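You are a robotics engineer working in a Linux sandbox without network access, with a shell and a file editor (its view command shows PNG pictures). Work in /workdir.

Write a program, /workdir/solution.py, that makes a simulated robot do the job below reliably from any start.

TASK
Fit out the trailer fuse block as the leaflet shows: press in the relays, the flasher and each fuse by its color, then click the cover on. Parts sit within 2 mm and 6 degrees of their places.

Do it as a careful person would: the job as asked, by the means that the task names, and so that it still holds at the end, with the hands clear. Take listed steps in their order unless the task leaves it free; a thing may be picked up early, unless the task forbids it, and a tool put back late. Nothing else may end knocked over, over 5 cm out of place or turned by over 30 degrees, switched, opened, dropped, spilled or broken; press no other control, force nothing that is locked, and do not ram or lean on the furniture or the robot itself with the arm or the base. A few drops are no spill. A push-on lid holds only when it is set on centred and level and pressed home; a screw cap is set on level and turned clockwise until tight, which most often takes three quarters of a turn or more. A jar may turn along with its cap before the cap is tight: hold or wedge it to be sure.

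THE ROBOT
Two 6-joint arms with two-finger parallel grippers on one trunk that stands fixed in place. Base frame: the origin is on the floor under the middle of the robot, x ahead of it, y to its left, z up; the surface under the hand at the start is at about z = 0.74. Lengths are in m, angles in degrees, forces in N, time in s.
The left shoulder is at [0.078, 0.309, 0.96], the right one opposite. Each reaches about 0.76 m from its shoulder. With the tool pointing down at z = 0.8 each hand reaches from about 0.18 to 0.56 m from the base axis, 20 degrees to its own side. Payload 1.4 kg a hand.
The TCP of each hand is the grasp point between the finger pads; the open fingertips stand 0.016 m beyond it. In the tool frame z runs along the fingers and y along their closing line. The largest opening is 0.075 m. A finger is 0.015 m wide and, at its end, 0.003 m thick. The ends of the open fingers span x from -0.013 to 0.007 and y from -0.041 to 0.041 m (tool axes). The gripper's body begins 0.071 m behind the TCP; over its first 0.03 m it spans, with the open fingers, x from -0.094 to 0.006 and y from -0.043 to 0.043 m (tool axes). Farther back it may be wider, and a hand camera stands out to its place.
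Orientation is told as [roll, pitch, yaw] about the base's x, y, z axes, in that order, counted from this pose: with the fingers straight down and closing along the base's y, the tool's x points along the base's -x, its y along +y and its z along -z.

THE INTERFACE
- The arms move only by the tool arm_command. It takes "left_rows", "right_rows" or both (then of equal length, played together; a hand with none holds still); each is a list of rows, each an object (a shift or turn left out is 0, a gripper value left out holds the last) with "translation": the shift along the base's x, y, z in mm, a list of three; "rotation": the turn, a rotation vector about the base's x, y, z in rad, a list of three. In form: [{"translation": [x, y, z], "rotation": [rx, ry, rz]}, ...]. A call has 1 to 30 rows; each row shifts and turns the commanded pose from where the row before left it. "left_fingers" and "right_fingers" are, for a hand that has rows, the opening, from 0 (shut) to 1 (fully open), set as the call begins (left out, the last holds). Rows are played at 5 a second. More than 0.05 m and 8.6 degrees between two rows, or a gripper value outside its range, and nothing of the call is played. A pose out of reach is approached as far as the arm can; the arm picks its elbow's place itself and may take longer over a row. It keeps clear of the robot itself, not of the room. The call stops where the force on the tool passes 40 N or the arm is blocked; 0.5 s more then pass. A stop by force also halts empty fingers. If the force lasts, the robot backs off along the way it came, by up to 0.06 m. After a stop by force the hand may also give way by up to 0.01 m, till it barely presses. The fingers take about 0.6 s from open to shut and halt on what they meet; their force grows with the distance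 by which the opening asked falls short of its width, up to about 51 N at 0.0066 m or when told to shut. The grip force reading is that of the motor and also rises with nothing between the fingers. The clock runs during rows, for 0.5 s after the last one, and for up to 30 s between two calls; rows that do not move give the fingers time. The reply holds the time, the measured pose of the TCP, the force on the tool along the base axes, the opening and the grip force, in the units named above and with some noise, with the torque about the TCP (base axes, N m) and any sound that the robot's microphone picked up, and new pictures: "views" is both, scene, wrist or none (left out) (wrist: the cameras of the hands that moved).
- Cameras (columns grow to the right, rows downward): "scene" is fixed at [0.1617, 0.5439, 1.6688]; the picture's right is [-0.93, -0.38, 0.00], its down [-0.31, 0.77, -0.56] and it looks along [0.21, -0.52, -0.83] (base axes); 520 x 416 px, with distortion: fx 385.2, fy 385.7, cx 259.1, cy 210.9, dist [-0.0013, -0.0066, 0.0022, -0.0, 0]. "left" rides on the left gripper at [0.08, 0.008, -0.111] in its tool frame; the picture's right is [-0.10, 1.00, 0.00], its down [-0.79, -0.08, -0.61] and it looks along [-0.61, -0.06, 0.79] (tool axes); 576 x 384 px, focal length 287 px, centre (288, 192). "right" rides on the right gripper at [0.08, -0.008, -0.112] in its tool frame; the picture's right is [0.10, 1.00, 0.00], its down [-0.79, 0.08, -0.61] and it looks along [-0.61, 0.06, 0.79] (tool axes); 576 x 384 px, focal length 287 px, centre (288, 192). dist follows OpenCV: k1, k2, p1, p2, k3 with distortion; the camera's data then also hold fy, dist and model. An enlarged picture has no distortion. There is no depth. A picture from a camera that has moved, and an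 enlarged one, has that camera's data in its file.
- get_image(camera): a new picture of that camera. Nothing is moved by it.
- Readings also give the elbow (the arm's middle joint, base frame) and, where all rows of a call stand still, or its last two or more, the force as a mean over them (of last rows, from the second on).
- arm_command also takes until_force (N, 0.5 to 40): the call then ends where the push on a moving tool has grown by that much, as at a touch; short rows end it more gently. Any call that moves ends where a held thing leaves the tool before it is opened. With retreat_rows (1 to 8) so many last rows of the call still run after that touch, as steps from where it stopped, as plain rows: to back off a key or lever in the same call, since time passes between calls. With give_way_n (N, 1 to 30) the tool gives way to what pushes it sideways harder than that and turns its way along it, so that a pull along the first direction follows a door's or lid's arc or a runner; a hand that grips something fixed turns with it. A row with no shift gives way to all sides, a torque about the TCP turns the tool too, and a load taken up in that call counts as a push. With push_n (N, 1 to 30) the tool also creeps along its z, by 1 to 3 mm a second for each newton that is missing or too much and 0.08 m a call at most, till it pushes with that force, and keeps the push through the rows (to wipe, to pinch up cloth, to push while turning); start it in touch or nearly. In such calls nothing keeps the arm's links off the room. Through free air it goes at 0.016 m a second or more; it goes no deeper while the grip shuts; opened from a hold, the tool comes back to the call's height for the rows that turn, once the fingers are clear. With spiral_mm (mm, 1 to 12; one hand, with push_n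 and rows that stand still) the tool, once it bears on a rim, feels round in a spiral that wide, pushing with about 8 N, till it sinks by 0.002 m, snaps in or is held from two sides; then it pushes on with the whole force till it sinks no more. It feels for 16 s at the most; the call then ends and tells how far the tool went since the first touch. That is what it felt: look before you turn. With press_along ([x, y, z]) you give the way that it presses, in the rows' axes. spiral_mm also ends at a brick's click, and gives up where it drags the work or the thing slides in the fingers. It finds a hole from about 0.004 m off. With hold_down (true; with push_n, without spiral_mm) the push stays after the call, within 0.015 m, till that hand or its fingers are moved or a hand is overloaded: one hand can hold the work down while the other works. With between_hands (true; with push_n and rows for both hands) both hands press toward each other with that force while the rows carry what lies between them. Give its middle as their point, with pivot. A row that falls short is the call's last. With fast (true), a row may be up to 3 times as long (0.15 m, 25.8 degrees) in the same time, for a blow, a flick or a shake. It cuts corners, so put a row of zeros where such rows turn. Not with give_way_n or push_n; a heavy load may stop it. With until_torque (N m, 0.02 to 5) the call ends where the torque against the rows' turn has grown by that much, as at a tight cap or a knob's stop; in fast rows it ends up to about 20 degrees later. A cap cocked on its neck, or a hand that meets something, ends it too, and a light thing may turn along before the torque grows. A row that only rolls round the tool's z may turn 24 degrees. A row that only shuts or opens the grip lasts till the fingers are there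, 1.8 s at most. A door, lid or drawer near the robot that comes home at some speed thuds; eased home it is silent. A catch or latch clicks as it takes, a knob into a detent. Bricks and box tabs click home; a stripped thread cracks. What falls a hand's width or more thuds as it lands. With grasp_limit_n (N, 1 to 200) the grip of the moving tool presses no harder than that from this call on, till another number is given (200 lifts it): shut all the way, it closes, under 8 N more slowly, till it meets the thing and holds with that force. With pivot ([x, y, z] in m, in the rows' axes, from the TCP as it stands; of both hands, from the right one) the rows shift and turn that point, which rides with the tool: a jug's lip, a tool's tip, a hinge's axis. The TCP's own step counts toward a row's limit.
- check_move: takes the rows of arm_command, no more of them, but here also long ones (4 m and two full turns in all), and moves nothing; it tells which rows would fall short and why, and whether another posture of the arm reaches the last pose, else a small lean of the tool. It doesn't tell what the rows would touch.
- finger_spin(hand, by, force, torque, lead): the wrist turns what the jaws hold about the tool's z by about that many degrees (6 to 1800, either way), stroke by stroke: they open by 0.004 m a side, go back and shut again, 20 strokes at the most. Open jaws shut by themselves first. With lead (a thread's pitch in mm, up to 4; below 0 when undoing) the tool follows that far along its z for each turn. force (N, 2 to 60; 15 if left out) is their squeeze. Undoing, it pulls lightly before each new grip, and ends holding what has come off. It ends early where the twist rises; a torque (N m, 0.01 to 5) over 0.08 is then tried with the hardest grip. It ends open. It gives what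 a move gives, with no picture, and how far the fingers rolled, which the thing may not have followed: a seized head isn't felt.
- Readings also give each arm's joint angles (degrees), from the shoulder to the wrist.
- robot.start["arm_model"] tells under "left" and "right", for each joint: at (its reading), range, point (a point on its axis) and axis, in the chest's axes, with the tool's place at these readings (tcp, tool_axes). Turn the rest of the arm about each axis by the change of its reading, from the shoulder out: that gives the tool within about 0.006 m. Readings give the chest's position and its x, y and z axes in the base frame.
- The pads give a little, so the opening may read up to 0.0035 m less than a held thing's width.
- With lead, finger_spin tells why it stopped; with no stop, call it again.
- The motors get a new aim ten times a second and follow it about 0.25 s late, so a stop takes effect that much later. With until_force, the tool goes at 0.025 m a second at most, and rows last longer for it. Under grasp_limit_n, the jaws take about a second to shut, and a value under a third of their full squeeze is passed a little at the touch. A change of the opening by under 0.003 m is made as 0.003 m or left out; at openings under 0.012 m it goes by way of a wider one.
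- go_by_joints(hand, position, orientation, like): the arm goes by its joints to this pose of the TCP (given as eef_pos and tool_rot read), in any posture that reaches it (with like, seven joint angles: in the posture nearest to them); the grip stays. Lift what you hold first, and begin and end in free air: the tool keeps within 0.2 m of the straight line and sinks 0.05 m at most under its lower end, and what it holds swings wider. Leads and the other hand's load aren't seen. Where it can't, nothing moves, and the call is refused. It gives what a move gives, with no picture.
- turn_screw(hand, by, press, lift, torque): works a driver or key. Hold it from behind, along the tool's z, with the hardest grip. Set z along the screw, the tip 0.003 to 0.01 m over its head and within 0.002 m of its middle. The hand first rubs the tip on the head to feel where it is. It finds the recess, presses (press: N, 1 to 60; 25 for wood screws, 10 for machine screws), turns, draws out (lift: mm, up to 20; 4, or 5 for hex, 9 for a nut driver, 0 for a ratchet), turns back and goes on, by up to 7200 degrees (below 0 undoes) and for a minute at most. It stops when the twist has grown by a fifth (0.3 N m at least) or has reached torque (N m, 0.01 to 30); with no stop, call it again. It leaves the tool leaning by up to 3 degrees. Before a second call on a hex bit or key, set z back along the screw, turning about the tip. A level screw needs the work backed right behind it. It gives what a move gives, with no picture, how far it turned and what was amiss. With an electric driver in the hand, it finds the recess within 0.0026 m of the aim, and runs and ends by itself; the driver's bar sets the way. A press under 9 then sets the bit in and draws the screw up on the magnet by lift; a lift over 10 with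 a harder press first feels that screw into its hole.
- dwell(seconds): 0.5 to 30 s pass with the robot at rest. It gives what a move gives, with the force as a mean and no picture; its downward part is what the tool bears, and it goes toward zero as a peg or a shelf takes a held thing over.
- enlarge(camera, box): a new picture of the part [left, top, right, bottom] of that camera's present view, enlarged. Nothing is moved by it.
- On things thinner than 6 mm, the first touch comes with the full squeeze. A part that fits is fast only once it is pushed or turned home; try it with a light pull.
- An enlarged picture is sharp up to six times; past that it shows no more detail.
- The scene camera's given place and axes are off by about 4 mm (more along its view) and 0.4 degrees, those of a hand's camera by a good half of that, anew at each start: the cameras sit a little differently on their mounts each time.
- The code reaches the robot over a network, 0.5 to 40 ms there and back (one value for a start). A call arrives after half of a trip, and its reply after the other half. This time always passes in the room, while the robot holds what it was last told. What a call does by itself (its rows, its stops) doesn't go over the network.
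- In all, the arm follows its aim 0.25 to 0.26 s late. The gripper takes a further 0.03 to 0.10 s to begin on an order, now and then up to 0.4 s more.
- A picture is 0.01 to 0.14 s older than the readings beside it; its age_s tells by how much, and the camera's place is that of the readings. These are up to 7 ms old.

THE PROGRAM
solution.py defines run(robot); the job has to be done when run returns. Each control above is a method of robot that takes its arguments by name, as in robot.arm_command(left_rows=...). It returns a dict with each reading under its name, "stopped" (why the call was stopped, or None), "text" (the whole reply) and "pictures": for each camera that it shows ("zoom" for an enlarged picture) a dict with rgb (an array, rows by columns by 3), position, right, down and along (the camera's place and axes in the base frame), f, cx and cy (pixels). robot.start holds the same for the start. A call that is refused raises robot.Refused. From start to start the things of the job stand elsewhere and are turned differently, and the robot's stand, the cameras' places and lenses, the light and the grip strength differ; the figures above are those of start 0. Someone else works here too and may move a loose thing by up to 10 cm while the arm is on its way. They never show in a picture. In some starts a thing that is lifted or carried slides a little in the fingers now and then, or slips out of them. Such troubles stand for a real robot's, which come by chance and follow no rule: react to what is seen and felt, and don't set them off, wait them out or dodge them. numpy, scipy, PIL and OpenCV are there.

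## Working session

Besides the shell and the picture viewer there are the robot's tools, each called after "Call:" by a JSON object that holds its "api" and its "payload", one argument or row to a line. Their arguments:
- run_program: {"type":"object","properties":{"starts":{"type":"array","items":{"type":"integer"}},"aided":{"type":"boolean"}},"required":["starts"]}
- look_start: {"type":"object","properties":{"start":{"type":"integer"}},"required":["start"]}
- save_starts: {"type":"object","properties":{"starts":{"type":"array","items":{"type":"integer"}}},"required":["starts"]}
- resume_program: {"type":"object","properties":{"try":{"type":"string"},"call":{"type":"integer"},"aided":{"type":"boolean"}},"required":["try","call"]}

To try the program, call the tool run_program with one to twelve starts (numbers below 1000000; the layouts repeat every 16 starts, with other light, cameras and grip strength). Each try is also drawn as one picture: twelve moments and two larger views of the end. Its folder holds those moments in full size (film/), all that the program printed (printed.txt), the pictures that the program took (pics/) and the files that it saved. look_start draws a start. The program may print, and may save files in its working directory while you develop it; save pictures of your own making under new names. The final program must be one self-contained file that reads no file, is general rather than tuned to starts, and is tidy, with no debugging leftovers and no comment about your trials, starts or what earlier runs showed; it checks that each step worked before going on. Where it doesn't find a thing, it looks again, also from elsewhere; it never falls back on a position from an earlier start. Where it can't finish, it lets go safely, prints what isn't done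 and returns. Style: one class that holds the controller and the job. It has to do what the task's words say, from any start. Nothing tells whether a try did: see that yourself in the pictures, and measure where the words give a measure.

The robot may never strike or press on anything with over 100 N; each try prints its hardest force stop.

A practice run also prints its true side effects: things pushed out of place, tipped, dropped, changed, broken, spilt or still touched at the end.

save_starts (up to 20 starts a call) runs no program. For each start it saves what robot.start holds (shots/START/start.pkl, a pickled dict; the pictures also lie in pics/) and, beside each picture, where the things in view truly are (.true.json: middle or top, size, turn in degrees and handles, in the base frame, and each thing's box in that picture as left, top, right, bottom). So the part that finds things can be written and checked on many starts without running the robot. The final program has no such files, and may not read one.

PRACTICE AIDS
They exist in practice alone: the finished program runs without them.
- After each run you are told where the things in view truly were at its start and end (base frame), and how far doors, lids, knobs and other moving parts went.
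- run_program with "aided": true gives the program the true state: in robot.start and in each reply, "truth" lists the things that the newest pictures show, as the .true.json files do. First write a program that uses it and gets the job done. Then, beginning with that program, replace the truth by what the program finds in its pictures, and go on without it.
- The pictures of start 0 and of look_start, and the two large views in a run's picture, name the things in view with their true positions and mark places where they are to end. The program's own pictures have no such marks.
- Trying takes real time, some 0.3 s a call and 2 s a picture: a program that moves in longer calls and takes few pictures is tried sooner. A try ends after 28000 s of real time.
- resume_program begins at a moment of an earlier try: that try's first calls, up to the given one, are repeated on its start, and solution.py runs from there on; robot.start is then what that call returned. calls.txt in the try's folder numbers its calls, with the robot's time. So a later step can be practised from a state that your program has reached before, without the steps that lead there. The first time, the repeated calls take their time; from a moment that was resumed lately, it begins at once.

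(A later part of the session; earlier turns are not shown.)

```bash
cd /workdir && sed -n 1040,1560p final_solution.py
```

```text
AWAY = {hand: tool_pose((0.24, -0.46 * SIDE[hand], 0.96), -40 * SIDE[hand]) for hand in HANDS}
USUAL_POSTURE = np.array([25, 35, 95, 50, 90, 25.0])
FUSE_SLOTS = ("yellow", "green", "red", "orange", "blue", "purple")     # from left to right
CONVINCING = 0.33                                                       # the rating from which a fit is believed
BLOCKED = 0.008                                                         # a hand that stays so far short has met something
STAGING = 9                                                             # the cost of setting a part down on its way
PUSHES = ((10, 0), (13, 0), (16, 0), (19, 0), (19, 4), (19, -8), (22, 11), (22, -14), (25, 7))      # N, degrees
TRIES = ((0, 0), (0, 0), (1.2, 0), (-1.2, 0), (2.4, 0), (-2.4, 0))      # mm aside and degrees round the seat's axis
FLASHER_TRIES = TRIES[:4] + ((0, 24), (0, -24))
ROCKING = (7, 12, 4, -4, -12, -12, -4, 4, 12, 12, 4, -4, -12, -12, -4, 0, 0)     # degrees
COVER_PUSHES = [(force, 0) for force in range(10, 32, 3)]
Setback = InterruptedError


def need(done, failure):
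    if not done:
        raise Setback(failure)


def parts_list():
    """The parts in the leaflet's order, each with its seat in the block's frame."""
    rows = [("left relay", RELAY, None, RELAY_ROW, RELAY_SPACING), ("right relay", RELAY, None, RELAY_ROW, -RELAY_SPACING),
            ("flasher", FLASHER, None, RELAY_ROW, 0)]
    rows += [(f"{colour} fuse", FUSE, colour, FUSE_ROW, (2.5 - FUSE_SLOTS.index(colour)) * FUSE_PITCH)
             for colour in ("red", "green", "yellow", "purple", "blue", "orange")]
    return [SimpleNamespace(name=name, shape=shape, colour=colour, seat=shift(x * MM, y * MM), pose=None, last_seen=None,
                            seated=False, daring=0.0, failed_offers=[], misses=np.zeros(len(shape.grasps.costs)))
            for name, shape, colour, x, y in rows + [("cover", COVER, None, 0.8, 0)]]


FILLING = solids([(material, np.array(corners) + part.seat[:3, 3] / MM)
                  for part in parts_list()[:-1] for material, corners in part.shape.pieces[:2]], spacing=3)


class FuseBlockJob:
    """Controller and job. Poses are 4 x 4 matrices in the base frame, corrected by the calibration."""

    def __init__(self, robot):
        self.robot = robot
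        self.readings = {}
        self.arms = {hand: SimpleNamespace(
            motors=None, aim=None, trend=np.zeros(6), friction=np.array([FRICTION, FRICTION]),
            offsets=np.zeros(6), base=np.zeros(3), mount=nominal_mount(hand), fingertips=None, white=np.full(3, 150.0),
            load=None, grasp=None, held=None, taken=None, width=None, attempts=0)
            for hand in HANDS}
        self.play, self.snapped = PLAY, False
        self.block = self.leaflet = None
        self.sightings, self.racks, self.parts = [], [], parts_list()
        self.note(robot.start)

    # ------------------------------------------------------------ readings

    def note(self, reply):
        self.readings.update(reply)
        self.snapped |= any("heard" in line and ("snap" in line or "click" in line)
                            for line in reply.get("text", "").splitlines())
        for hand, arm in self.arms.items():
            turned = Rotation.from_euler("xyz", self.readings[f"{hand}_tool_rot"], degrees=True).as_matrix()
            motors = inverse(hand, pose(turned, self.readings[f"{hand}_eef_pos"]) @ DOWN)
            told = np.delete(self.readings[f"{hand}_joint angles"], 2)
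            motors = np.where(abs(motors - told) < 0.3, (motors + told) / 2, told)
            if arm.motors is not None:
                moved = motors - arm.motors
                arm.trend = np.clip(arm.trend + np.where(abs(moved) > 0.09, moved / 0.125, 0), -1, 1)
            arm.motors = motors
        return reply

    def links(self, hand):
        arm = self.arms[hand]
        sag, side = give(hand, arm.motors, arm.trend)
        return arm.motors + arm.offsets + sag + self.play * side

    def pose_at(self, hand, links):
        return shift(*self.arms[hand].base) @ forward(hand, links)

    def solve(self, hand, poses):
        return inverse(hand, shift(*-self.arms[hand].base) @ poses)

    def tool(self, hand):
        return self.pose_at(hand, self.links(hand))

    def gap(self, hand):
        return self.readings[f"{hand}_finger_gap"]

    def force(self, hand):
        return np.array(self.readings[f"{hand}_wrist_force"])

    def look(self, hand, point=None, zoom=1.0):
        """A picture from a hand's camera, enlarged about a point if zoom is over 1."""
        arm, other = self.arms[hand], self.arms[OTHER[hand]]
        for _ in range(4):
            before = arm.motors
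            if zoom > 1:
                wide = SimpleNamespace(camera=self.tool(hand) @ arm.mount, f=FOCAL, centre=PICTURE / 2)
                size = (PICTURE / zoom).astype(int)
                corner = np.clip(project(wide, point) - size / 2, 0, PICTURE - size).astype(int)
                reply = self.robot.enlarge(camera=hand, box=[int(v) for v in (*corner, *(corner + size))])
            else:
                reply = self.robot.get_image(camera=hand)
            picture = self.note(reply)["pictures"]["zoom" if zoom > 1 else hand]
            if abs(arm.motors - before).max() < 0.5:
                break
        tools = {h: self.tool(h) for h in HANDS}
        if other.load and not arm.load:
            tools[OTHER[hand]] = other.load.pose @ inv(other.held)
        screens = [(tools[h] @ shift(y=side * self.gap(h) / 2), FINGERS[side]) for h in HANDS for side in (-1, 1)]
        return SimpleNamespace(hand=hand, tool=tools[hand], camera=tools[hand] @ arm.mount, motors=arm.motors,
                               trend=arm.trend, white=arm.white, tops=[], rgb=picture["rgb"], f=picture["f"],
                               centre=np.array([picture["cx"], picture["cy"]]) - 0.5,
                               screens=screens + [(T, GRIPPER) for T in tools.values()])

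    # ------------------------------------------------------------ motion

    def motors_for(self, hand, links, trend=0.0):
        sag, side = give(hand, links, trend)
        return links - self.arms[hand].offsets - sag - self.play * side

    def lead(self, hand, links, way):
        """How far the aims have to be ahead of the joints to keep them turning this way (-1 to 1)."""
        return way * (np.where(way > 0, *self.arms[hand].friction[::-1]) + DRAG * abs(weight_on(hand, links)))

    def anchor(self, hand):
        """Sets the arm's aim to where it stands, so that the aim is known."""
        arm = self.arms[hand]
        motors = np.clip(arm.motors, LOWEST, HIGHEST)
        T = forward(hand, motors)
        angles = Rotation.from_matrix((T @ DOWN)[:3, :3]).as_euler("xyz", degrees=True)
        self.note(self.robot.go_by_joints(hand=hand, position=T[:3, 3].tolist(), orientation=angles.tolist()))
        arm.aim = motors

    def send(self, hand, aims, opening=None, **options):
        """Plays joint aims, one to a row. False if the arm was stopped or fell short; both arms then lose their aims."""
        arm = self.arms[hand]
        if arm.aim is None:
            self.anchor(hand)
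        if opening is not None:
            options[f"{hand}_fingers"] = float(np.clip(opening / WIDEST, 0, 1))
        aims = np.clip(aims, LOWEST + 0.3, HIGHEST - 0.3)
        rows, last = [], forward(hand, arm.aim)
        for T in (forward(hand, aim) for aim in aims):
            move, turning = T[:3, 3] - last[:3, 3], rotvec(T[:3, :3] @ last[:3, :3].T)
            pieces = int(max(np.linalg.norm(move) / 0.049, np.linalg.norm(turning) / np.radians(8.5))) + 1
            rows += [{"translation": (move / pieces / MM).tolist(), "rotation": (turning / pieces).tolist()}] * pieces
            last = T
        for first in range(0, len(rows), 30):
            try:
                reply = self.note(self.robot.arm_command(**{f"{hand}_rows": rows[first:first + 30]}, **options))
            except self.robot.Refused as refusal:
                reply = {"stopped": refusal, "text": ""}
            options.pop(f"{hand}_fingers", None)
            if reply["stopped"] or "short" in reply["text"]:
                arm.aim = self.arms[OTHER[hand]].aim = None
                return False
        arm.aim = aims[-1]
        return True

    def follow(self, hand, path, **options):
        """Leads the links along a path of joint angles, each aim ahead of its joint by the friction."""
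        arm = self.arms[hand]
        last, trend, aims = self.links(hand), arm.trend, []
        final = path[-1] - np.vstack([last, path])[-2]
        fast = int(abs(final).max() > 4)
        for links in [*path[:-1], *(path[-1] - np.outer((0.4, 0.12, 0) if fast else (0,), final))]:
            way = np.clip((links - last) / 0.04, -1, 1)
            trend = np.clip(trend + (links - last) / 0.125, -1, 1)
            aims.append(self.motors_for(hand, links, trend) + self.lead(hand, links, way))
            last = links
        return self.send(hand, aims + aims[-1:] * fast, **options)

    def line(self, hand, start, goal, pace=0.03, turning=7.0):
        """Joint angles along a straight way, a row's worth apart."""
        count = int(max(np.linalg.norm(goal[:3, 3] - start[:3, 3]) / pace, angle_between(start, goal) / turning)) + 1
        return self.solve(hand, np.array([between(start, goal, (k + 1) / count) for k in range(count)]))

    def swing(self, hand, start, goal):
        """Joint angles along the way on which all joints turn evenly."""
        first, last = self.solve(hand, start), self.solve(hand, goal)
        fine = np.linspace(first, last, 13)
        poses = [forward(hand, q) for q in fine]
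        count = max(max(np.linalg.norm(a[:3, 3] - b[:3, 3]) / 0.042, angle_between(a, b) / 7.5)
                    for a, b in zip(poses, poses[1:])) * 12
        return np.linspace(first, last, int(max(count, abs(last - first).max() / 12)) + 2)[1:]

    def glide(self, hand, goal, pace=0.02, **options):
        path = self.line(hand, self.tool(hand), goal, pace)
        return not np.isnan(path).any() and self.follow(hand, path, **options)

    def nudge(self, hand, goal, free=True):
        """One small step to a pose. In free air, what the joints fall short by tells their friction."""
        arm = self.arms[hand]
        if arm.aim is None:
            self.anchor(hand)
        wanted = self.solve(hand, goal) - self.links(hand)
        if np.isnan(wanted).any():
            return False
        way = np.sign(wanted) * (abs(wanted) > 0.07)
        slack = self.play * (way - arm.trend) * abs(way) * [1, 0, 0, 0, 0.5, 1]
        lead = self.lead(hand, arm.motors, way)
        aim = np.where(way != 0, arm.motors + wanted + slack + lead, arm.aim)
        if not self.send(hand, [aim]):
            return False
        for j in np.flatnonzero(way * free):
            friction = arm.friction[int(way[j] > 0)]
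            friction[j] = np.clip(friction[j] + 0.45 * way[j] * (aim - arm.motors - lead)[j], FRICTION[j] - 0.8, FRICTION[j] + 1.2)
        return True

    def close_in(self, hand, goal, back, distance, tolerance, tries, free=True):
        """Nudges the fingers' ends to a distance from a pose, along back. Gives how far aside and short they stay."""
        aside = short = np.inf
        for _ in range(tries):
            if not self.nudge(hand, shift(*back * distance) @ goal, free):
                return np.inf, np.inf
            miss = at(self.tool(hand), TIP) - at(goal, TIP) - back * distance
            aside, short = np.linalg.norm(np.cross(miss, back)), miss @ back
            if aside < tolerance and (distance or abs(short) < tolerance):
                break
        return aside, short

    def travel(self, hand, goal, opening=None, beside=False):
        """Goes to a pose by the lowest way that keeps clear of the bench. The other arm makes room, unless beside."""
        other, start, ends = OTHER[hand], self.tool(hand), np.array([self.links(hand), self.solve(hand, goal)])
        balls, boxes = self.loaded_hand(hand, max(self.gap(hand), opening or 0)), [CLUTTER] + self.obstacles()
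        if joint_room(ends[1]) < 0:
            return False

        def apart(path):
            there = self.arm_balls(other, self.links(other), self.loaded_hand(other, self.gap(other)))
            return min(ball_distance(self.arm_balls(hand, q, balls), there) for q in path)

        def room_on(path):
            room = clearances(hand, np.array([self.pose_at(hand, q) for q in path]), balls, boxes).min(0)
            return np.r_[room, apart(path) - 0.008 if beside else 1]

        needed, ways = np.minimum(0.022, room_on(ends) - 0.002), []
        raised = [[shift(z=max(0, level - T[2, 3])) @ T for T in (start, goal)] for level in (0.85, 0.89, 0.94, 1.0)]
        homeward = [[raised[k][0], via[hand], raised[k][1]] for via in (REST, AWAY) for k in (0, 2)]
        bowed = [[shift(*bow) @ self.pose_at(hand, ends[0] + (ends[1] - ends[0]) * t)] for t in (0.7, 0.4)
                 for bow in itertools.product((0, -0.05, 0.05), (-0.07 * SIDE[hand], 0), (0.06, 0))]
        for stops in [[]] + raised + homeward + bowed:
            stops = [start] + [T for T in stops if joint_room(self.solve(hand, T)) > 1] + [goal]
            path = np.vstack([self.swing(hand, a, b) for a, b in zip(stops, stops[1:]) if not np.allclose(a, b)]
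                             or ends[1:])
            room = room_on(np.vstack([path, (path + np.vstack([ends[0], path[:-1]])) / 2]))
            ways.append(((room - needed).min(), (room >= np.minimum(needed, 0.006)).all(), path))
            if ways[-1][0] >= 0 or (len(ways) > 8 and any(way[1] for way in ways)):
                break
        spare, passable, path = max(ways, key=lambda way: (way[1], way[0]))
        if passable and not beside and apart(path) < 0.05:
            self.travel(other, AWAY[other], beside=True)
            passable = apart(path) > min(0.02, apart(ends[:1]) - 0.002)
        return passable and self.follow(hand, path, opening=opening)

    def loaded_hand(self, hand, gap):
        arm = self.arms[hand]
        return np.vstack([hand_balls(gap)] + ([moved(arm.held, part_balls(arm.load.shape))] if arm.load else []))

    def arm_balls(self, hand, links, balls):
        """Balls in the base frame that fill the arm's links, and then the hand's."""
        return moved(shift(*self.arms[hand].base), np.vstack([link_balls(hand, links), moved(forward(hand, links), balls)]))

    # ------------------------------------------------------------ calibration

    def sight_block(self, view, span=0.04):
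        """Finds the block in a view and keeps the sighting for the calibration."""
        fit = find_block(view, inv(view.camera) @ self.block, span)
        if fit:
            sag, side = give(view.hand, view.motors, view.trend)
            self.sightings.append(SimpleNamespace(hand=view.hand, fit=fit, links=view.motors + sag, side=side))
            self.calibrate()
        return fit
< truncated lines 271-276 >
..., 4, 3, 1.7, 1.7, 3.5]) * MM, [np.radians(0.25)] * 3]
        doubt = np.r_[0.2, 0.2, 0.5 * MM, 5, 1, [0.4] * 6, per_arm, per_arm]
        usual = np.r_[self.block[:2, 3], TABLE_Z + BLOCK_HEIGHT, np.zeros(len(doubt) - 3)]

        def unpack(x):
            arms = {}
            for hand, y in zip(HANDS, x[11:].reshape(2, -1)):
                drift = (forward(hand, USUAL_POSTURE + y[:6]) - forward(hand, USUAL_POSTURE))[:3, 3]
                arms[hand] = y[:6], y[6:9] - drift, nominal_mount(hand) @ twist(y[9:])
            return shift(*x[:3]) @ turn("z", x[3]), PLAY * np.exp(x[4] + x[5:11]), arms

        def misfit(x):
            block, play, arms = unpack(x)
            out = [(x - usual) / doubt]
            for s, W in zip(self.sightings, whiten):
                offsets, base, mount = arms[s.hand]
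                camera = shift(*base) @ forward(s.hand, s.links + offsets + play * s.side) @ mount
                miss = W @ untwist(inv(camera @ s.fit.pose) @ block)
                out.append(miss / (1 + (miss / 3) ** 2) ** 0.25)
            for hand, arm in self.arms.items():
                if arm.fingertips is not None:
                    tips = at(inv(arms[hand][2]), FINGERTIPS)
                    out.append((tips[:, :2] / tips[:, 2:] - arm.fingertips).ravel() / 0.001)
            return np.concatenate(out)

        x = least_squares(misfit, usual, x_scale=np.minimum(doubt, np.r_[0.01, 0.01, doubt[2:]]), max_nfev=12).x
        self.block, self.play, arms = unpack(x)
        for hand, arm in self.arms.items():
            arm.offsets, arm.base, arm.mount = arms[hand]

    def view_pose(self, hand, target, distance, yaw, lean, side=0.0, row=100):
        """The tool's pose from which its camera sees the target at this distance, in this picture row."""
        T = turn("z", yaw) @ turn("x", side) @ tool_pose((0, 0, 0), 0, lean)
        ray = unit(np.array([0, (row - 192) / 287, 1]))
        return shift(*(target - at(T @ self.arms[hand].mount, ray * distance))) @ T

    # ------------------------------------------------------------ learning the arms and the bench

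    def fixtures(self):
        """Boxes round what stands fast: the robot's stand, the block on its board and the leaflets."""
        ground = self.block @ shift(z=-BLOCK_HEIGHT)
        boxes = STAND + [box(ground, (0.138, 0.26, 0.026)), block_box(self.block),
                         box(ground @ shift(0.26, -0.23, 0.135), (0.2, 0.44, 0.28))]
        foot = ground @ shift(0.085, 0.24) if self.leaflet is None else self.leaflet
        length = 0.5 if self.leaflet is None else 0.44
        return boxes + [box(foot @ turn("y", LEAFLET_LEAN) @ shift(0.05, 0, 0.15), (0.1, length, 0.32))]

    def obstacles(self, but=None):
        lying = [shape_box(part.shape, part.pose) for part in self.parts
                 if part.pose is not None and part is not but and not self.holder(part)]
        return self.fixtures() + self.racks + lying

    def block_viewpoints(self, hand):
        """A few poses that see the block, with the wrist's joints set very differently."""
        target = at(self.block, [-0.012, 0, 0])
        choices = list(itertools.product((0.24, 0.29, 0.34, 0.39, 0.44, 0.5), range(-135, 91, 15),
                                         (-10, 5, 20, 35, 50), (-30, -15, 0, 15, 30)))
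        poses = np.array([self.view_pose(hand, target, *choice) for choice in choices])
        q = self.solve(hand, poses)
        distance = np.array(choices)[:, 0]
        eyes = (poses @ self.arms[hand].mount)[:, :3, 3]
        ok = (joint_room(q) > 6) & (poses[:, 2, 3] > 0.87) & ((eyes - target)[:, 2] / distance > 0.55)
        ok[ok] = clearance(hand, poses[ok], hand_balls(WIDEST), self.fixtures()) > 0.025
        poses, q, distance = poses[ok], q[ok], distance[ok]
        low, high = np.percentile(q[:, 3:], [5, 95], axis=0)
        low, high = np.maximum(low, [0, 60, -70]), np.minimum(high, [80, 120, 70])
        chosen = []
        for wish in ((0.4, 0.6, 1), (0.9, 0, 0.7), (0.1, 1, 0.5), (0.9, 0.8, 0.2), (0.2, 0.2, 0), (0.5, 0.5, 0.6)):
            off = (q[:, 3:] - low) / (high - low) - wish
            chosen.append(poses[((off ** 2) @ [0.5, 1, 2] + 3 * distance).argmin()])
        return chosen

    def learn_arm(self, hand):
        """Calibrates one arm and its camera on the block and on its own fingertips."""
        arm, views = self.arms[hand], []
        for k in range(12):
            count = sum(s.hand == hand for s in self.sightings)
            if k >= 6 and count >= 5 and arm.fingertips is not None:
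                break
            self.travel(hand, self.block_viewpoints(hand)[k % 6], WIDEST)
            views.append(self.look(hand))
            centre = self.block[:3, 3]
            zoom = np.linalg.norm(views[-1].camera[:3, 3] - centre) / (0.18 if count else 0.28)
            self.sight_block(self.look(hand, centre, zoom), 0.05 if count else 0.09)
            tips = find_fingertips(views, arm.mount) if k >= 4 else None
            if tips is not None:
                arm.fingertips = (tips - views[0].centre) / views[0].f
        self.calibrate()
        return arm.fingertips is not None and sum(s.hand == hand for s in self.sightings) >= 3

    def find_the_block(self):
        """Looks over the bench with the right hand's camera until it shows the block."""
        for y, x in itertools.product((-0.18, -0.3, -0.06, -0.42, 0.06), (0.5, 0.58, 0.42)):
            self.block = shift(x, y, TABLE_Z + BLOCK_HEIGHT)
            T = self.view_pose("right", self.block[:3, 3], 0.34, 0, 20)
            if joint_room(self.solve("right", T)) > 3:
                self.follow("right", self.swing("right", self.tool("right"), T), opening=WIDEST)
            for zoom in (1.4, 2.2):
                view = self.look("right", self.block[:3, 3], zoom)
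                fit = find_block(view, inv(view.camera) @ self.block, 0.2)
                if fit:
                    self.block = shift(*(view.camera @ fit.pose)[:2, 3], TABLE_Z + BLOCK_HEIGHT)
                    return True
        self.block = None
        return False

    # ------------------------------------------------------------ finding the parts

    def survey(self, near=None, skew=0):
        """Looks over the bench from above, or over the part of it near a point. Gives the views and their charts."""
        cells = at(self.block, np.mgrid[-0.24:0.13:0.02, -0.46:0.47:0.02, -BLOCK_HEIGHT:0:1].reshape(3, -1).T)
        cells = cells[(cells[:, 0] > 0.17) & (near is None or np.linalg.norm((cells - near)[:, :2], axis=1) < 0.14)]
        poses = np.array([tool_pose((x, y, z), yaw + skew, lean) for x, y, z, yaw, lean in itertools.product(
            np.arange(0.25, 0.56, 0.05), np.arange(-0.6, 0.41, 0.1), (0.93, 0.99), range(-50, 51, 25), (-25, -10, 5))])
        options, shown = [], []
        for hand, arm in self.arms.items():
            ok = (joint_room(self.solve(hand, poses)) > 6) & (poses[:, 1, 3] * SIDE[hand] < 0.15)
            ok[ok] = clearance(hand, poses[ok], hand_balls(WIDEST), self.fixtures()) > 0.03
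            for T in poses[ok]:
                view = SimpleNamespace(camera=T @ arm.mount, f=FOCAL, centre=PICTURE / 2)
                options.append((hand, T))
                shown.append((well_placed(project(view, cells)) & past_stand(view.camera[:3, 3], cells))
                             * np.clip((unit(view.camera[:3, 3] - cells)[:, 2] - 0.65) / 0.2, 0, 1))
        shown, covered, views = np.array(shown), np.zeros(len(cells)), []
        for _ in range(14):
            gain = np.maximum(shown - covered, 0).sum(1)
            if gain.max() < 0.012 * len(cells) + 3:
                break
            here = {hand: self.tool(hand)[:3, 3] for hand in HANDS}
            best = (gain / [1 + 2 * np.linalg.norm(T[:3, 3] - here[hand]) for hand, T in options]).argmax()
            hand, T = options[best]
            if self.travel(hand, T, WIDEST):
                views.append(self.look(hand))
                covered = np.maximum(covered, shown[best])
            shown[best] = 0
        charts = [chart_view(view, self.block) for view in views]
        for hand, arm in self.arms.items():
            whites = [seen.white for view, seen in zip(views, charts) if view.hand == hand]
            arm.white = np.median(whites, axis=0) if whites else arm.white
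        return views, charts

    def learn_bench(self, skew=0):
        """Finds the racks, the leaflet and the loose parts, whatever was known of them before."""
        views, charts = self.survey(skew=skew)
        loose = [part for part in self.parts if not part.seated]
        for part in loose:
            part.pose = None
        self.racks = find_racks(merged(charts, [np.where(seen.wood, 1, -0.5 * seen.bare) for seen in charts]), self.block)
        votes = sum(leaflet_votes(view, self.block) for view in views)
        self.leaflet = self.block @ LEAFLET_FEET[votes.argmax()] if votes.max() > 25 else None
        self.follow_leads(loose, charts, 8)

    def search(self, part):
        """Looks for a part near where it was last seen, then all over the bench from other places."""
        for near, skew in ((part.last_seen, 0), (None, 12), (None, -12), (None, 25)):
            charts = self.survey(near, skew)[1]
            self.follow_leads([part], charts, 4 if near is not None else 10)
            if part.pose is not None:
                return
        raise LookupError(f"the {part.name} is nowhere to be seen")

    def follow_leads(self, parts, charts, most):
        """Looks closely at the likeliest places of each missing part, until it is found."""
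        for part in sorted(parts, key=lambda one: [one.shape is s for s in (FLASHER, RELAY, FUSE)]):
            for k, lead in enumerate(self.leads(part, charts)[:most] if charts else ()):
                if self.examine(part, lead, k):
                    break

    def viewpoint(self, target, distance, variety=0):
        """The hand and its pose that look down on the target most steeply, the present pose if that will do."""
        choices = np.array(list(itertools.product(distance + np.arange(4) * 0.05, range(-90, 91, 15), range(-25, 36, 12))))
        best = (np.inf, None, None)
        for hand, arm in self.arms.items():
            now = self.tool(hand)
            poses = np.array([self.view_pose(hand, target, *choice, row=95) for choice in choices] + [now])
            way = (poses @ arm.mount)[:, :3, 3] - target
            cost = (5 * abs(0.92 - unit(way)[:, 2]) + 5 * abs(np.linalg.norm(way, axis=1) - distance)
                    + np.r_[0.45 + abs(choices[:, 1] - 40 * np.sin(2 * variety)) / 200, variety % 3 == 2]
                    + np.linalg.norm(poses[:, :3, 3] - now[:3, 3], axis=1))
            view = SimpleNamespace(camera=now @ arm.mount, f=FOCAL, centre=PICTURE / 2)
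            ok = (joint_room(self.solve(hand, poses)) > 5) & (arm.load is None) & past_stand(target + way, target - 0.03)
            ok[-1] &= well_placed(project(view, target + np.array([[-1, -1, 0], [-1, 1, 0], [1, -1, 0], [1, 1, 0]])
                                          * (distance - 0.1) / 3)).all()
            ok[ok] = clearance(hand, poses[ok], hand_balls(WIDEST), [TABLE] + self.obstacles()) > 0.02
            if ok.any() and cost[ok].min() < best[0]:
                best = cost[ok].min(), hand, poses[ok][cost[ok].argmin()]
        return best[1:]

    def look_for(self, hand, part, point, reach, block=None):
        """A picture that frames a part near a point, and knows what else may hide it."""
        block = self.block if block is None else block
        size = np.linalg.norm(part.shape.corners - part.shape.middle, axis=1).max()
        distance = np.linalg.norm((self.tool(hand) @ self.arms[hand].mount)[:3, 3] - point)
        view = self.look(hand, point, min(6, 0.6 * distance / (size + reach)))
        if part.shape is not COVER:
            view.tops = self.racks + [block_box(block)]
            view.screens += [(block @ one.seat if one.seated else one.pose, body_of(one.shape))
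                             for one in self.parts if one is not part and one.pose is not None and one.shape is not COVER]
        return view

    def tops(self):
        return self.racks + [block_box(self.block)]

    def identify(self, hand, part, point, reach):
        """Notes the part's pose if the hand's camera shows it resting near the point."""
        view = self.look_for(hand, part, point, reach)
        fit = recognise(view, part, point, reach)
        if not fit or fit.rating < CONVINCING or self.claimed(part, at(fit.pose, part.shape.middle)):
            return False
        part.pose, part.last_seen = settled(part.shape, fit.pose, self.tops()), fit.pose[:3, 3]
        return True

    def claimed(self, part, point):
        """Whether another part is known to be at this point, or the block, whose outline is like the cover's."""
        if part.shape is COVER:
            return beside_box(block_box(self.block), point) < 0.03
        return any(np.linalg.norm((point - at(one.pose, one.shape.middle))[:2]) < (0.012 if one.shape is FUSE else 0.024)
                   for one in self.parts if one is not part and one.pose is not None and one.shape is not COVER)

    def leads(self, part, charts):
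        """The likeliest places of the part on the charts."""
        boxes = [one for one in self.obstacles(but=part)
                 if part.shape is FLASHER or not any(one is rack for rack in self.racks)]
        taken = np.any([box_distance(one, at(self.block, CHART)) < 0.012 for one in boxes], axis=0)
        return [point for point in at(self.block, spots(part, charts, taken)) if not self.claimed(part, point)]

    def examine(self, part, point, variety=0):
        """Looks from close by whether the part is near a point."""
        hand, T = self.viewpoint(point, 0.36 if part.shape is COVER else 0.22, variety)
        if hand is None or not (np.allclose(T, self.tool(hand)) or self.travel(hand, T, WIDEST)):
            return False
        if part.shape is COVER:
            return self.identify(hand, part, point, 0.07)
        near = [lead for lead in self.leads(part, [chart_view(self.look(hand), self.block)])
                if np.linalg.norm((lead - point)[:2]) < 0.045]
        reaches = (0.022, 0.045) if part.shape is RELAY else (0.022,)       # a relay's shadow is as dark as the relay
        return any(self.identify(hand, part, near[0] if near else point, reach) for reach in reaches)

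    # ------------------------------------------------------------ planning

    def allowed(self, hand, poses, balls, daring):
        """Whether the robot, which goes by its motors' readings, lets the hand come so near to its stand."""
        far = clearance(hand, poses, balls, STAND) > 0.03
        read = [forward(hand, self.motors_for(hand, q)) for q in self.solve(hand, poses[~far])]
        far[~far] = clearance(hand, np.reshape(read, (-1, 4, 4)), balls, STAND) > 0.008 - daring
        return far
```

```bash
cd /workdir && sed -n 1560,1900p final_solution.py
```

```text
        return far

    def stance_costs(self, hand, part, poses, widths):
        """For tool poses that hold the part: their costs, infinite if they can't be had, and the fingers' openings."""
        raised, boxes = hovering(poses), self.obstacles(but=part)
        costs = np.maximum(posture_costs(self.solve(hand, poses)), posture_costs(self.solve(hand, raised)))
        costs[~past_stand((poses @ self.arms[hand].mount)[:, :3, 3], poses[:, :3, 3] - 0.012)] = np.inf
        slack, openings = np.zeros(len(poses)), np.zeros(len(poses))
        for width in np.unique(widths):
            index = np.flatnonzero(np.isfinite(costs) & (widths == width))
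            index = index[clearance(hand, raised[index], hand_balls(width + 0.009), boxes) > 0.002 - part.daring]
            for stack in (poses, raised):
                index = index[self.allowed(hand, stack[index], hand_balls(width + 0.012), part.daring)]
            for margin in (0.007, 0.0045, 0.0025):
                room = clearances(hand, poses[index], hand_balls(width + 2 * margin), [TABLE] + boxes)
                free = np.minimum(room[:, 1:].min(1) + 2 * MM + part.daring, margin) * (room[:, 0] > 0.7 * MM)
                better = index[free > slack[index]]
                slack[better], openings[better] = free[free > slack[index]], width + 2 * margin
                index = index[free < margin]
        return np.where(slack > 0.5 * MM, costs + 0.007 / np.maximum(slack, 1e-4) - 1, np.inf), openings

    def grasp_costs(self, hand, part, place, only=True):
        """The costs and the openings of all grasps of the part, were it at this place."""
        grasps = part.shape.grasps
        index = np.flatnonzero(only & ((place @ grasps.poses)[:, 2, 2] < -0.45))
        costs, openings = np.full(len(grasps.costs), np.inf), grasps.widths + 0.009
        costs[index], openings[index] = self.stance_costs(hand, part, place @ grasps.poses[index], grasps.widths[index])
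        return costs + part.misses, openings

    def seat_costs(self, part):
        """What each grasp costs at the seat, where the camera has to see the pins and their slots."""
        grasps, costs = part.shape.grasps, []
        for seat in twins(part.shape, self.block @ part.seat):
            pins = np.tile(at(seat, [0, 0, 0.006]), (len(grasps.costs), 1))
            ways = unit((seat @ grasps.poses @ self.arms["right"].mount)[:, :3, 3] - pins)
            hidden = sum(pierced(body_of(one.shape) @ inv(one.pose), pins, ways) for one in self.parts if one.seated)
            costs.append(self.grasp_costs("right", part, seat, grasps.by_head)[0]
                         + (6 * hidden + 12 * np.maximum(0.3 - ways[:, 2], 0)) * (part.shape is not COVER))
        return grasps.costs + np.min(costs, axis=0)

    def giving_poses(self, part):
        """Poses of the left hand, over the middle of the bench, in which it may offer a part; with their costs."""
        poses = np.array([shift(x, y, z) @ turn("z", yaw) @ turn("y", lean) @ turn("x", roll) @ DOWN
                          for x, y, z, yaw, lean, roll in itertools.product(
                              np.arange(0.3, 0.5, 0.045), np.arange(-0.14, 0.13, 0.065), (0.84, 0.9),
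                              range(-180, 180, 15), range(-60, 61, 20), (-30, 0, 30))
                          if x > self.block[0, 3] - 0.19])
        costs = 3 * posture_costs(self.solve("left", poses)) + 10 * (poses[:, 2, 3] - 0.84)
        costs += sum(3 * np.exp(-(((poses - failed) * [1, 1, 1, 10]) ** 2).sum((1, 2))) for failed in part.failed_offers)
        ok = costs < 2.5
        ok[ok] = clearance("left", poses[ok], hand_balls(0.045), [TABLE] + self.obstacles()) > 0.025
        return poses[ok], costs[ok]

    def plan_meeting(self, part, held, width, seat_costs, offers):
        """How the left hand, holding the part so, can give it to the right: (cost, its pose, the right's grasp)."""
        grasps, best, boxes = part.shape.grasps, (np.inf, None, None), [TABLE] + self.obstacles()
        giver = moved(inv(held), hand_balls(width))
        leaving = np.vstack([moved(inv(held) @ shift(z=-back), hand_balls(width + 0.012)) for back in (0, 0.008, 0.02)])
        for k in np.argsort(seat_costs)[:min(60, np.isfinite(seat_costs).sum())]:
            taker = hand_balls(grasps.widths[k] + 0.012)
            coming = np.vstack([moved(shift(z=back) @ grasps.poses[k], taker) for back in (0, 0.008, 0.02)])
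            apart = min(ball_distance(giver, coming),
                        ball_distance(np.vstack([giver, leaving]), moved(grasps.poses[k], hand_balls(grasps.widths[k]))))
            if seat_costs[k] > best[0] or apart < 2 * MM:
                continue
            ways = np.array([offers[0] @ held @ shift(z=back) @ grasps.poses[k] for back in (0, 2 * HOVER)])
            q = self.solve("right", ways)
            costs = seat_costs[k] + (0.005 / apart) ** 2 + offers[1] + 3 * posture_costs(q).max(0)
            index = np.argsort(costs)[:min(60, (costs < best[0]).sum())]
            for i in index[np.minimum(*(clearance("right", way[index], taker, boxes) for way in ways)) > 0.02]:
                left = self.arm_balls("left", self.solve("left", offers[0][i]), hand_balls(width))
                right = self.arm_balls("right", q[0, i], taker)
                if min(ball_distance(left[:LINK_BALLS], right), ball_distance(left, right[:LINK_BALLS])) > 0.025:
                    best = costs[i], offers[0][i], k
                    break
        return best

    def router(self, part):
        """A function that gives, for a place, the best (cost, hand, grasp, opening) that leads on to the seat."""
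        grasps, seat_costs, meetings = part.shape.grasps, self.seat_costs(part), {}
        offers = None if part.shape is COVER else self.giving_poses(part)

        def route(place):
            costs, openings = self.grasp_costs("right", part, place, np.isfinite(seat_costs))
            k = (costs + seat_costs).argmin()
            best = costs[k] + seat_costs[k], "right", k, openings[k]
            costs, openings = self.grasp_costs("left", part, place, offers is not None)
            costs += grasps.costs + 2
            for k in np.argsort(costs)[:8]:
                if costs[k] < best[0]:
                    if k not in meetings:
                        meetings[k] = self.plan_meeting(part, inv(grasps.poses[k]), grasps.widths[k], seat_costs, offers)[0]
                    best = min(best, (costs[k] + meetings[k], "left", k, openings[k]))
            return best
        return route

    def free_places(self, part):
        """A few points of the bench before the block, each well clear of all things."""
        grid = at(self.block, np.mgrid[-0.19:0.03:0.015, -0.3:0.41:0.015, -BLOCK_HEIGHT:0:1].reshape(3, -1).T)
        room = np.min([box_distance(one, grid) for one in self.obstacles(but=part)], axis=0)
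        room = np.where(grid[:, 0] > 0.26, room - (0.08 if part.shape is COVER else 0), 0)
        places = []
        for wish in ((0.37, -0.02), (0.33, 0.12), (0.42, -0.14), (0.36, -0.3)):
            merit = np.minimum(room, 0.06) - 0.15 * np.linalg.norm(grid[:, :2] - wish, axis=1) - (room < 0.032)
            if merit.max() > -0.5 and all(np.linalg.norm(grid[merit.argmax()] - place) > 0.03 for place in places):
                places.append(grid[merit.argmax()])
        return places

    def plan_staging(self, hand, part, held, width, route):
        """Where the hand can set the part down so that it gets on from there: (cost, place, opening)."""
        shape = part.shape
        rests = [resting(shape, attitude, 0) for attitude in attitudes(shape, whole=True) if steady(shape, attitude)]
        places = np.array([shift(*point) @ turn("z", yaw) @ rest for point in self.free_places(part)
                           for yaw in range(0, 360, 30) for rest in rests if (rest @ inv(held))[2, 2] < -0.45])
        if len(places) == 0:
            return np.inf, None, None
        poses = shift(z=MM) @ places @ inv(held)
        costs, openings = self.stance_costs(hand, part, poses, np.full(len(poses), width))
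        costs += 2 * (1 + poses[:, 2, 2])
        costs[[clearance_of(shape, place, self.obstacles(but=part)) < 0.006 for place in places]] = np.inf
        index = np.flatnonzero(costs < min(costs.min() + 2, 99))
        options = [(costs[k] + route(places[k])[0], k) for k in index[::len(index) // 40 + 1]]
        cost, k = min(options, default=(np.inf, 0))
        return cost, places[k], openings[k]

    def plan_laying(self, hand, part):
        """A free place where the hand can let go of the part just over the bench, best so that it comes to lie flat."""
        arm = self.arms[hand]
        rests = [resting(part.shape, tool_pose((0, 0, 0), yaw, lean) @ turn("x", roll) @ pose(arm.held[:3, :3]), 0)
                 for yaw in range(0, 360, 30) for lean in (0, 20, 40) for roll in (0, -35, 35)]
        places = np.array([shift(*point) @ rest for point in self.free_places(part) for rest in rests]).reshape(-1, 4, 4)
        costs, openings = self.stance_costs(hand, part, shift(z=2 * MM) @ places @ inv(arm.held),
                                            np.full(len(places), arm.width))
        need(np.isfinite(costs).any(), "there is no place to set it down")
        costs += [2 * abs((place @ inv(arm.held))[2, 1]) + 5 * (not steady(part.shape, place)) for place in places]
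        return places[costs.argmin()], openings[costs.argmin()]

    def plan_pick(self, part):
        """The best (cost, hand, grasp, opening) for a resting part, if need be only to set it down elsewhere."""
        grasps, route = part.shape.grasps, self.router(part)
        best = route(part.pose)
        for hand in HANDS if best[0] > STAGING else ():
            costs, openings = self.grasp_costs(hand, part, part.pose)
            costs += np.minimum(grasps.costs, 2 + 0.3 * grasps.costs) + STAGING - 4
            for k in np.argsort(costs)[:3]:
                if costs[k] + 4 < best[0]:
                    onward = self.plan_staging(hand, part, inv(grasps.poses[k]), grasps.widths[k], route)[0]
                    best = min(best, (costs[k] + onward, hand, k, openings[k]))
        return best

    # ------------------------------------------------------------ taking and giving

    def sight(self, hand, part, doubt, reach):
        """Corrects the pose of a part that the hand is about to take. False if the picture doesn't show it there."""
        view = self.look_for(hand, part, at(part.pose, part.shape.middle), reach)
        fit = track(view, part, part.pose, with_roll(part.shape, in_frame(part.pose, doubt)), reach)
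        if reach > 0.01 and not self.holder(part):
            middle = at(part.pose, part.shape.middle)
            fresh = recognise(view, part, middle, reach)
            fit = fresh if fresh and (not fit or fresh.rating > fit.rating + 0.06) else fit
        if not fit or fit.rating < 0.8 * CONVINCING:
            return False
        part.pose = min(twins(part.shape, fit.pose), key=lambda twin: angle_between(twin, part.pose))
        return True

    def sight_shift(self, hand, point, rise, most):
        """The shift along the camera's ray, of limited length, that raises a point by so much."""
        ray = unit(point - (self.tool(hand) @ self.arms[hand].mount)[:3, 3])
        return shift(*ray * np.clip(rise / ray[2], -most, most))

    def holder(self, part):
        return next((hand for hand, arm in self.arms.items() if arm.load is part), None)

    def holds(self, hand):
        """Whether the fingers stand as far apart as they should on the hand's load."""
        return -0.0045 < self.gap(hand) - self.arms[hand].width < 0.0015

    def reach_round(self, hand, part, k, back):
        """From just off the part, leads the open fingers to its sides, against the direction back.

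        Where the picture puts the part too deep and the fingers meet the top under it, the touch is believed."""
        grasp, margin = part.shape.grasps.poses[k], (self.gap(hand) - part.shape.grasps.widths[k]) / 2
        entry = ((at(part.pose, part.shape.hull) - at(part.pose @ grasp, TIP)) @ back).max() + 0.003
        if not (self.glide(hand, shift(*back * (entry + 0.012)) @ part.pose @ grasp)
                and self.sight(hand, part, doubt_of(2.5, 1.5), 0.005)):
            return False
        for _ in range(3):
            self.close_in(hand, part.pose @ grasp, back, entry + 0.006, 0, 1)
            if self.close_in(hand, part.pose @ grasp, back, entry, 0.002, 2)[1] > BLOCKED:
                return False
            self.sight(hand, part, doubt_of(1.5, 0.7), 0.004)
            if abs(at(inv(shift(*back * entry) @ part.pose @ grasp) @ self.tool(hand), TIP)[1]) < 0.7 * margin:
                break
        for distance in np.linspace(entry, 0, int(entry / 0.007) + 2)[1:-1]:
            if self.close_in(hand, part.pose @ grasp, back, distance, 0.002, 2, distance > 0.003)[1] > BLOCKED:
                return False
        for _ in range(2):
            aside, short = self.close_in(hand, part.pose @ grasp, back, 0, 0.0017, 3, free=False)
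            sunk = min(short, (settled(part.shape, part.pose, self.tops()) - part.pose)[2, 3])
            if sunk < 0.002 or aside > 0.004 or self.holder(part):
                break
            part.pose = self.sight_shift(hand, part.pose[:3, 3], sunk, 0.008) @ part.pose
        return aside < 0.004 and -0.004 < short < 0.004 + min(part.misses[k], 3) * MM * (not self.holder(part))

    def take(self, hand, part, k, back):
        """Closes in on the part against the direction back and grips it. False if that fails."""
        arm, grasps = self.arms[hand], part.shape.grasps
        if not self.reach_round(hand, part, k, back):
            return False
        held, opening = inv(self.tool(hand)) @ part.pose, self.gap(hand)
        arm.width = grasps.widths[k]
        self.send(hand, [arm.motors] * 3, 0)
        if not self.holds(hand):
            self.send(hand, [arm.motors] * 2, opening)
            return False
        arm.load, arm.held, arm.attempts = part, squared_up(part.shape, held), 0
        arm.taken, arm.grasp, part.daring = arm.held, k, 0.0
        return True

    def let_go(self, hand, opening, back):
        """Opens the fingers where they stand and draws them off along a direction."""
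        arm = self.arms[hand]
        self.send(hand, [arm.motors])
        self.send(hand, [arm.motors] * 2, opening)
        arm.load = None
        self.withdraw(hand, back)

    def withdraw(self, hand, back, distance=HOVER):
        goal = shift(*back * distance) @ self.tool(hand)
        self.nudge(hand, between(self.tool(hand), goal, 0.006 / distance), free=False)
        return self.glide(hand, goal, 0.012)

    def check_hold(self, hand, block=None):
        """Makes sure that the load is still in the fingers, and sees how it sits there."""
        arm, part, tool = self.arms[hand], self.arms[hand].load, self.tool(hand)
        part.last_seen = tool[:3, 3]
        if self.gap(hand) < arm.width - 0.0045:
            arm.load = part.pose = None
            raise Setback("it slipped out of the fingers")
        shape, expected = part.shape, tool @ arm.taken
        view = self.look_for(hand, part, at(tool @ arm.held, shape.middle), 0.008, block)
        fit, slid = (track(view, part, expected, with_roll(shape, in_frame(arm.taken, doubt)), reach) for doubt, reach in (
            (doubt_of((1.5, 0.5, 1.5), (0.7, 2, 0.7)), 0.003), (doubt_of((5, 0.6, 5), (1, 8, 1)), 0.007 if block is None else 0.006)))
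        if slid and slid.rating > max(CONVINCING, fit.rating + 0.08 if fit else 0):
            arm.taken, fit = inv(tool) @ slid.pose, slid
        if fit and fit.rating > 0.6 * CONVINCING:
            arm.held = inv(tool) @ fit.pose

    def lift(self, hand, part, opening):
        """Lifts the gripped part. If it is wedged, rocks it under the pull, and lets go before the fingers slip off."""
        arm, start = self.arms[hand], self.tool(hand)

        def rise():
            return at(self.tool(hand), TIP)[2] - at(start, TIP)[2]

        self.withdraw(hand, UP)
        first, lying = rise(), start @ arm.held
        rocking = self.solve(hand, np.array([shift(z=HOVER) @ lying @ turn("x", angle) @ inv(arm.held) for angle in ROCKING]))
        for _ in range(0 if np.isnan(rocking).any() else 8):
            if rise() > min(0.6 * HOVER, first + 0.007) or not self.follow(hand, rocking):
                break
        if rise() > 0.6 * HOVER:
            return
        self.let_go(hand, opening, way_out(start))
        raise Setback("it is wedged fast")

    def has_room(self, hand, part, T):
        """Whether the hand, as open as it is, can just get to this pose round the part."""
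        room = clearances(hand, T[None], hand_balls(self.gap(hand)), [TABLE] + self.obstacles(but=part))[0]
        return joint_room(self.solve(hand, T)) > 1 and room[0] > 0 and room[1:].min() > -0.0025 - part.daring

    def pick(self, part):
        """Takes a resting part with the hand and the grasp that suit it best. What fails is shunned from then on."""
        grasps = part.shape.grasps
        for _ in range(4):
            planned = part.pose = settled(part.shape, part.pose, self.tops())
            cost, hand, k, opening = self.plan_pick(part)
            if not np.isfinite(cost):
                part.pose, part.daring = None, min(part.daring + 0.002, 0.008)
                raise Setback("no grasp reaches it")
            if not self.travel(hand, hovering(planned @ grasps.poses[k]), opening):
                shun(part, k)
                raise Setback("the way to it is barred")
            if not self.sight(hand, part, doubt_of((8, 8, 4), (2, 2, 6)), 0.02):
                shun(part, k, 0.5)
                part.pose = None
                self.examine(part, at(planned, part.shape.middle))
                raise Setback("it isn't where it was seen")
            place = settled(part.shape, part.pose, self.tops())
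            if (angle_between(planned, place) < 10 and np.linalg.norm((planned - place)[:3, 3]) < 0.015
                    and self.has_room(hand, part, place @ grasps.poses[k])):
                back = way_out(place @ grasps.poses[k])
                if self.take(hand, part, k, back):
                    return self.lift(hand, part, opening)
                shun(part, k)
                self.withdraw(hand, back)
                raise Setback("the grasp missed")
            shun(part, k, 0.3)
        raise Setback("the pictures don't agree on how it lies")

    def hand_over(self, part, offer, k):
        """The left hand holds the part out, and the right one takes it by its head."""
        left, grasps = self.arms["left"], part.shape.grasps
        part.failed_offers.append(offer)
        need(self.travel("left", offer), "the left hand didn't get to the meeting")
        self.check_hold("left")
        planned = part.pose = self.tool("left") @ left.held
        back, start = planned[:3, 2], planned @ grasps.poses[k]
        part.misses[k] += 0.5
        need(self.travel("right", shift(*back * 2 * HOVER) @ start, grasps.widths[k] + 0.012, beside=True),
             "the right hand didn't get to the meeting")
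        seen = self.glide("right", shift(*back * HOVER) @ start) and self.sight("right", part, doubt_of(6, 2.5), 0.015)
        spin = yaw_of(inv(planned) @ part.pose)
        if seen and abs(spin) > 12:
            left.held = left.taken = left.held @ turn("z", spin if part.shape is FLASHER else 90 * round(spin / 90))
        elif seen and self.take("right", part, k, back):
            part.misses[k] -= 0.5
            part.failed_offers.pop()
            return self.let_go("left", left.width + 0.014, -self.tool("left")[:3, 2])
        self.glide("right", shift(*back * 2 * HOVER) @ start)
        raise Setback("the right hand couldn't take it")

    def set_down(self, hand, part, place, opening):
        """Lays the part on the bench, to take it anew."""
        arm = self.arms[hand]
        need(self.travel(hand, shift(z=HOVER) @ place @ inv(arm.held)), "the way to the free place is barred")
        self.check_hold(hand)
        goal = place @ inv(arm.held)
        self.glide(hand, shift(z=0.016) @ goal, 0.012)
        for height in np.arange(0.01, -0.013, -0.003):
            self.nudge(hand, shift(z=height) @ goal, free=height > 0.005)
            above = at(self.tool(hand), TIP)[2] - at(goal, TIP)[2]
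            if above - height > 0.0035 and height < 0:
                break
        part.pose, part.last_seen = place, place[:3, 3]
        self.let_go(hand, opening, way_out(goal))

    # ------------------------------------------------------------ pressing in

    def block_by_marks(self, view, block):
        """The block's pose from its labels and its open slots, or None."""
```

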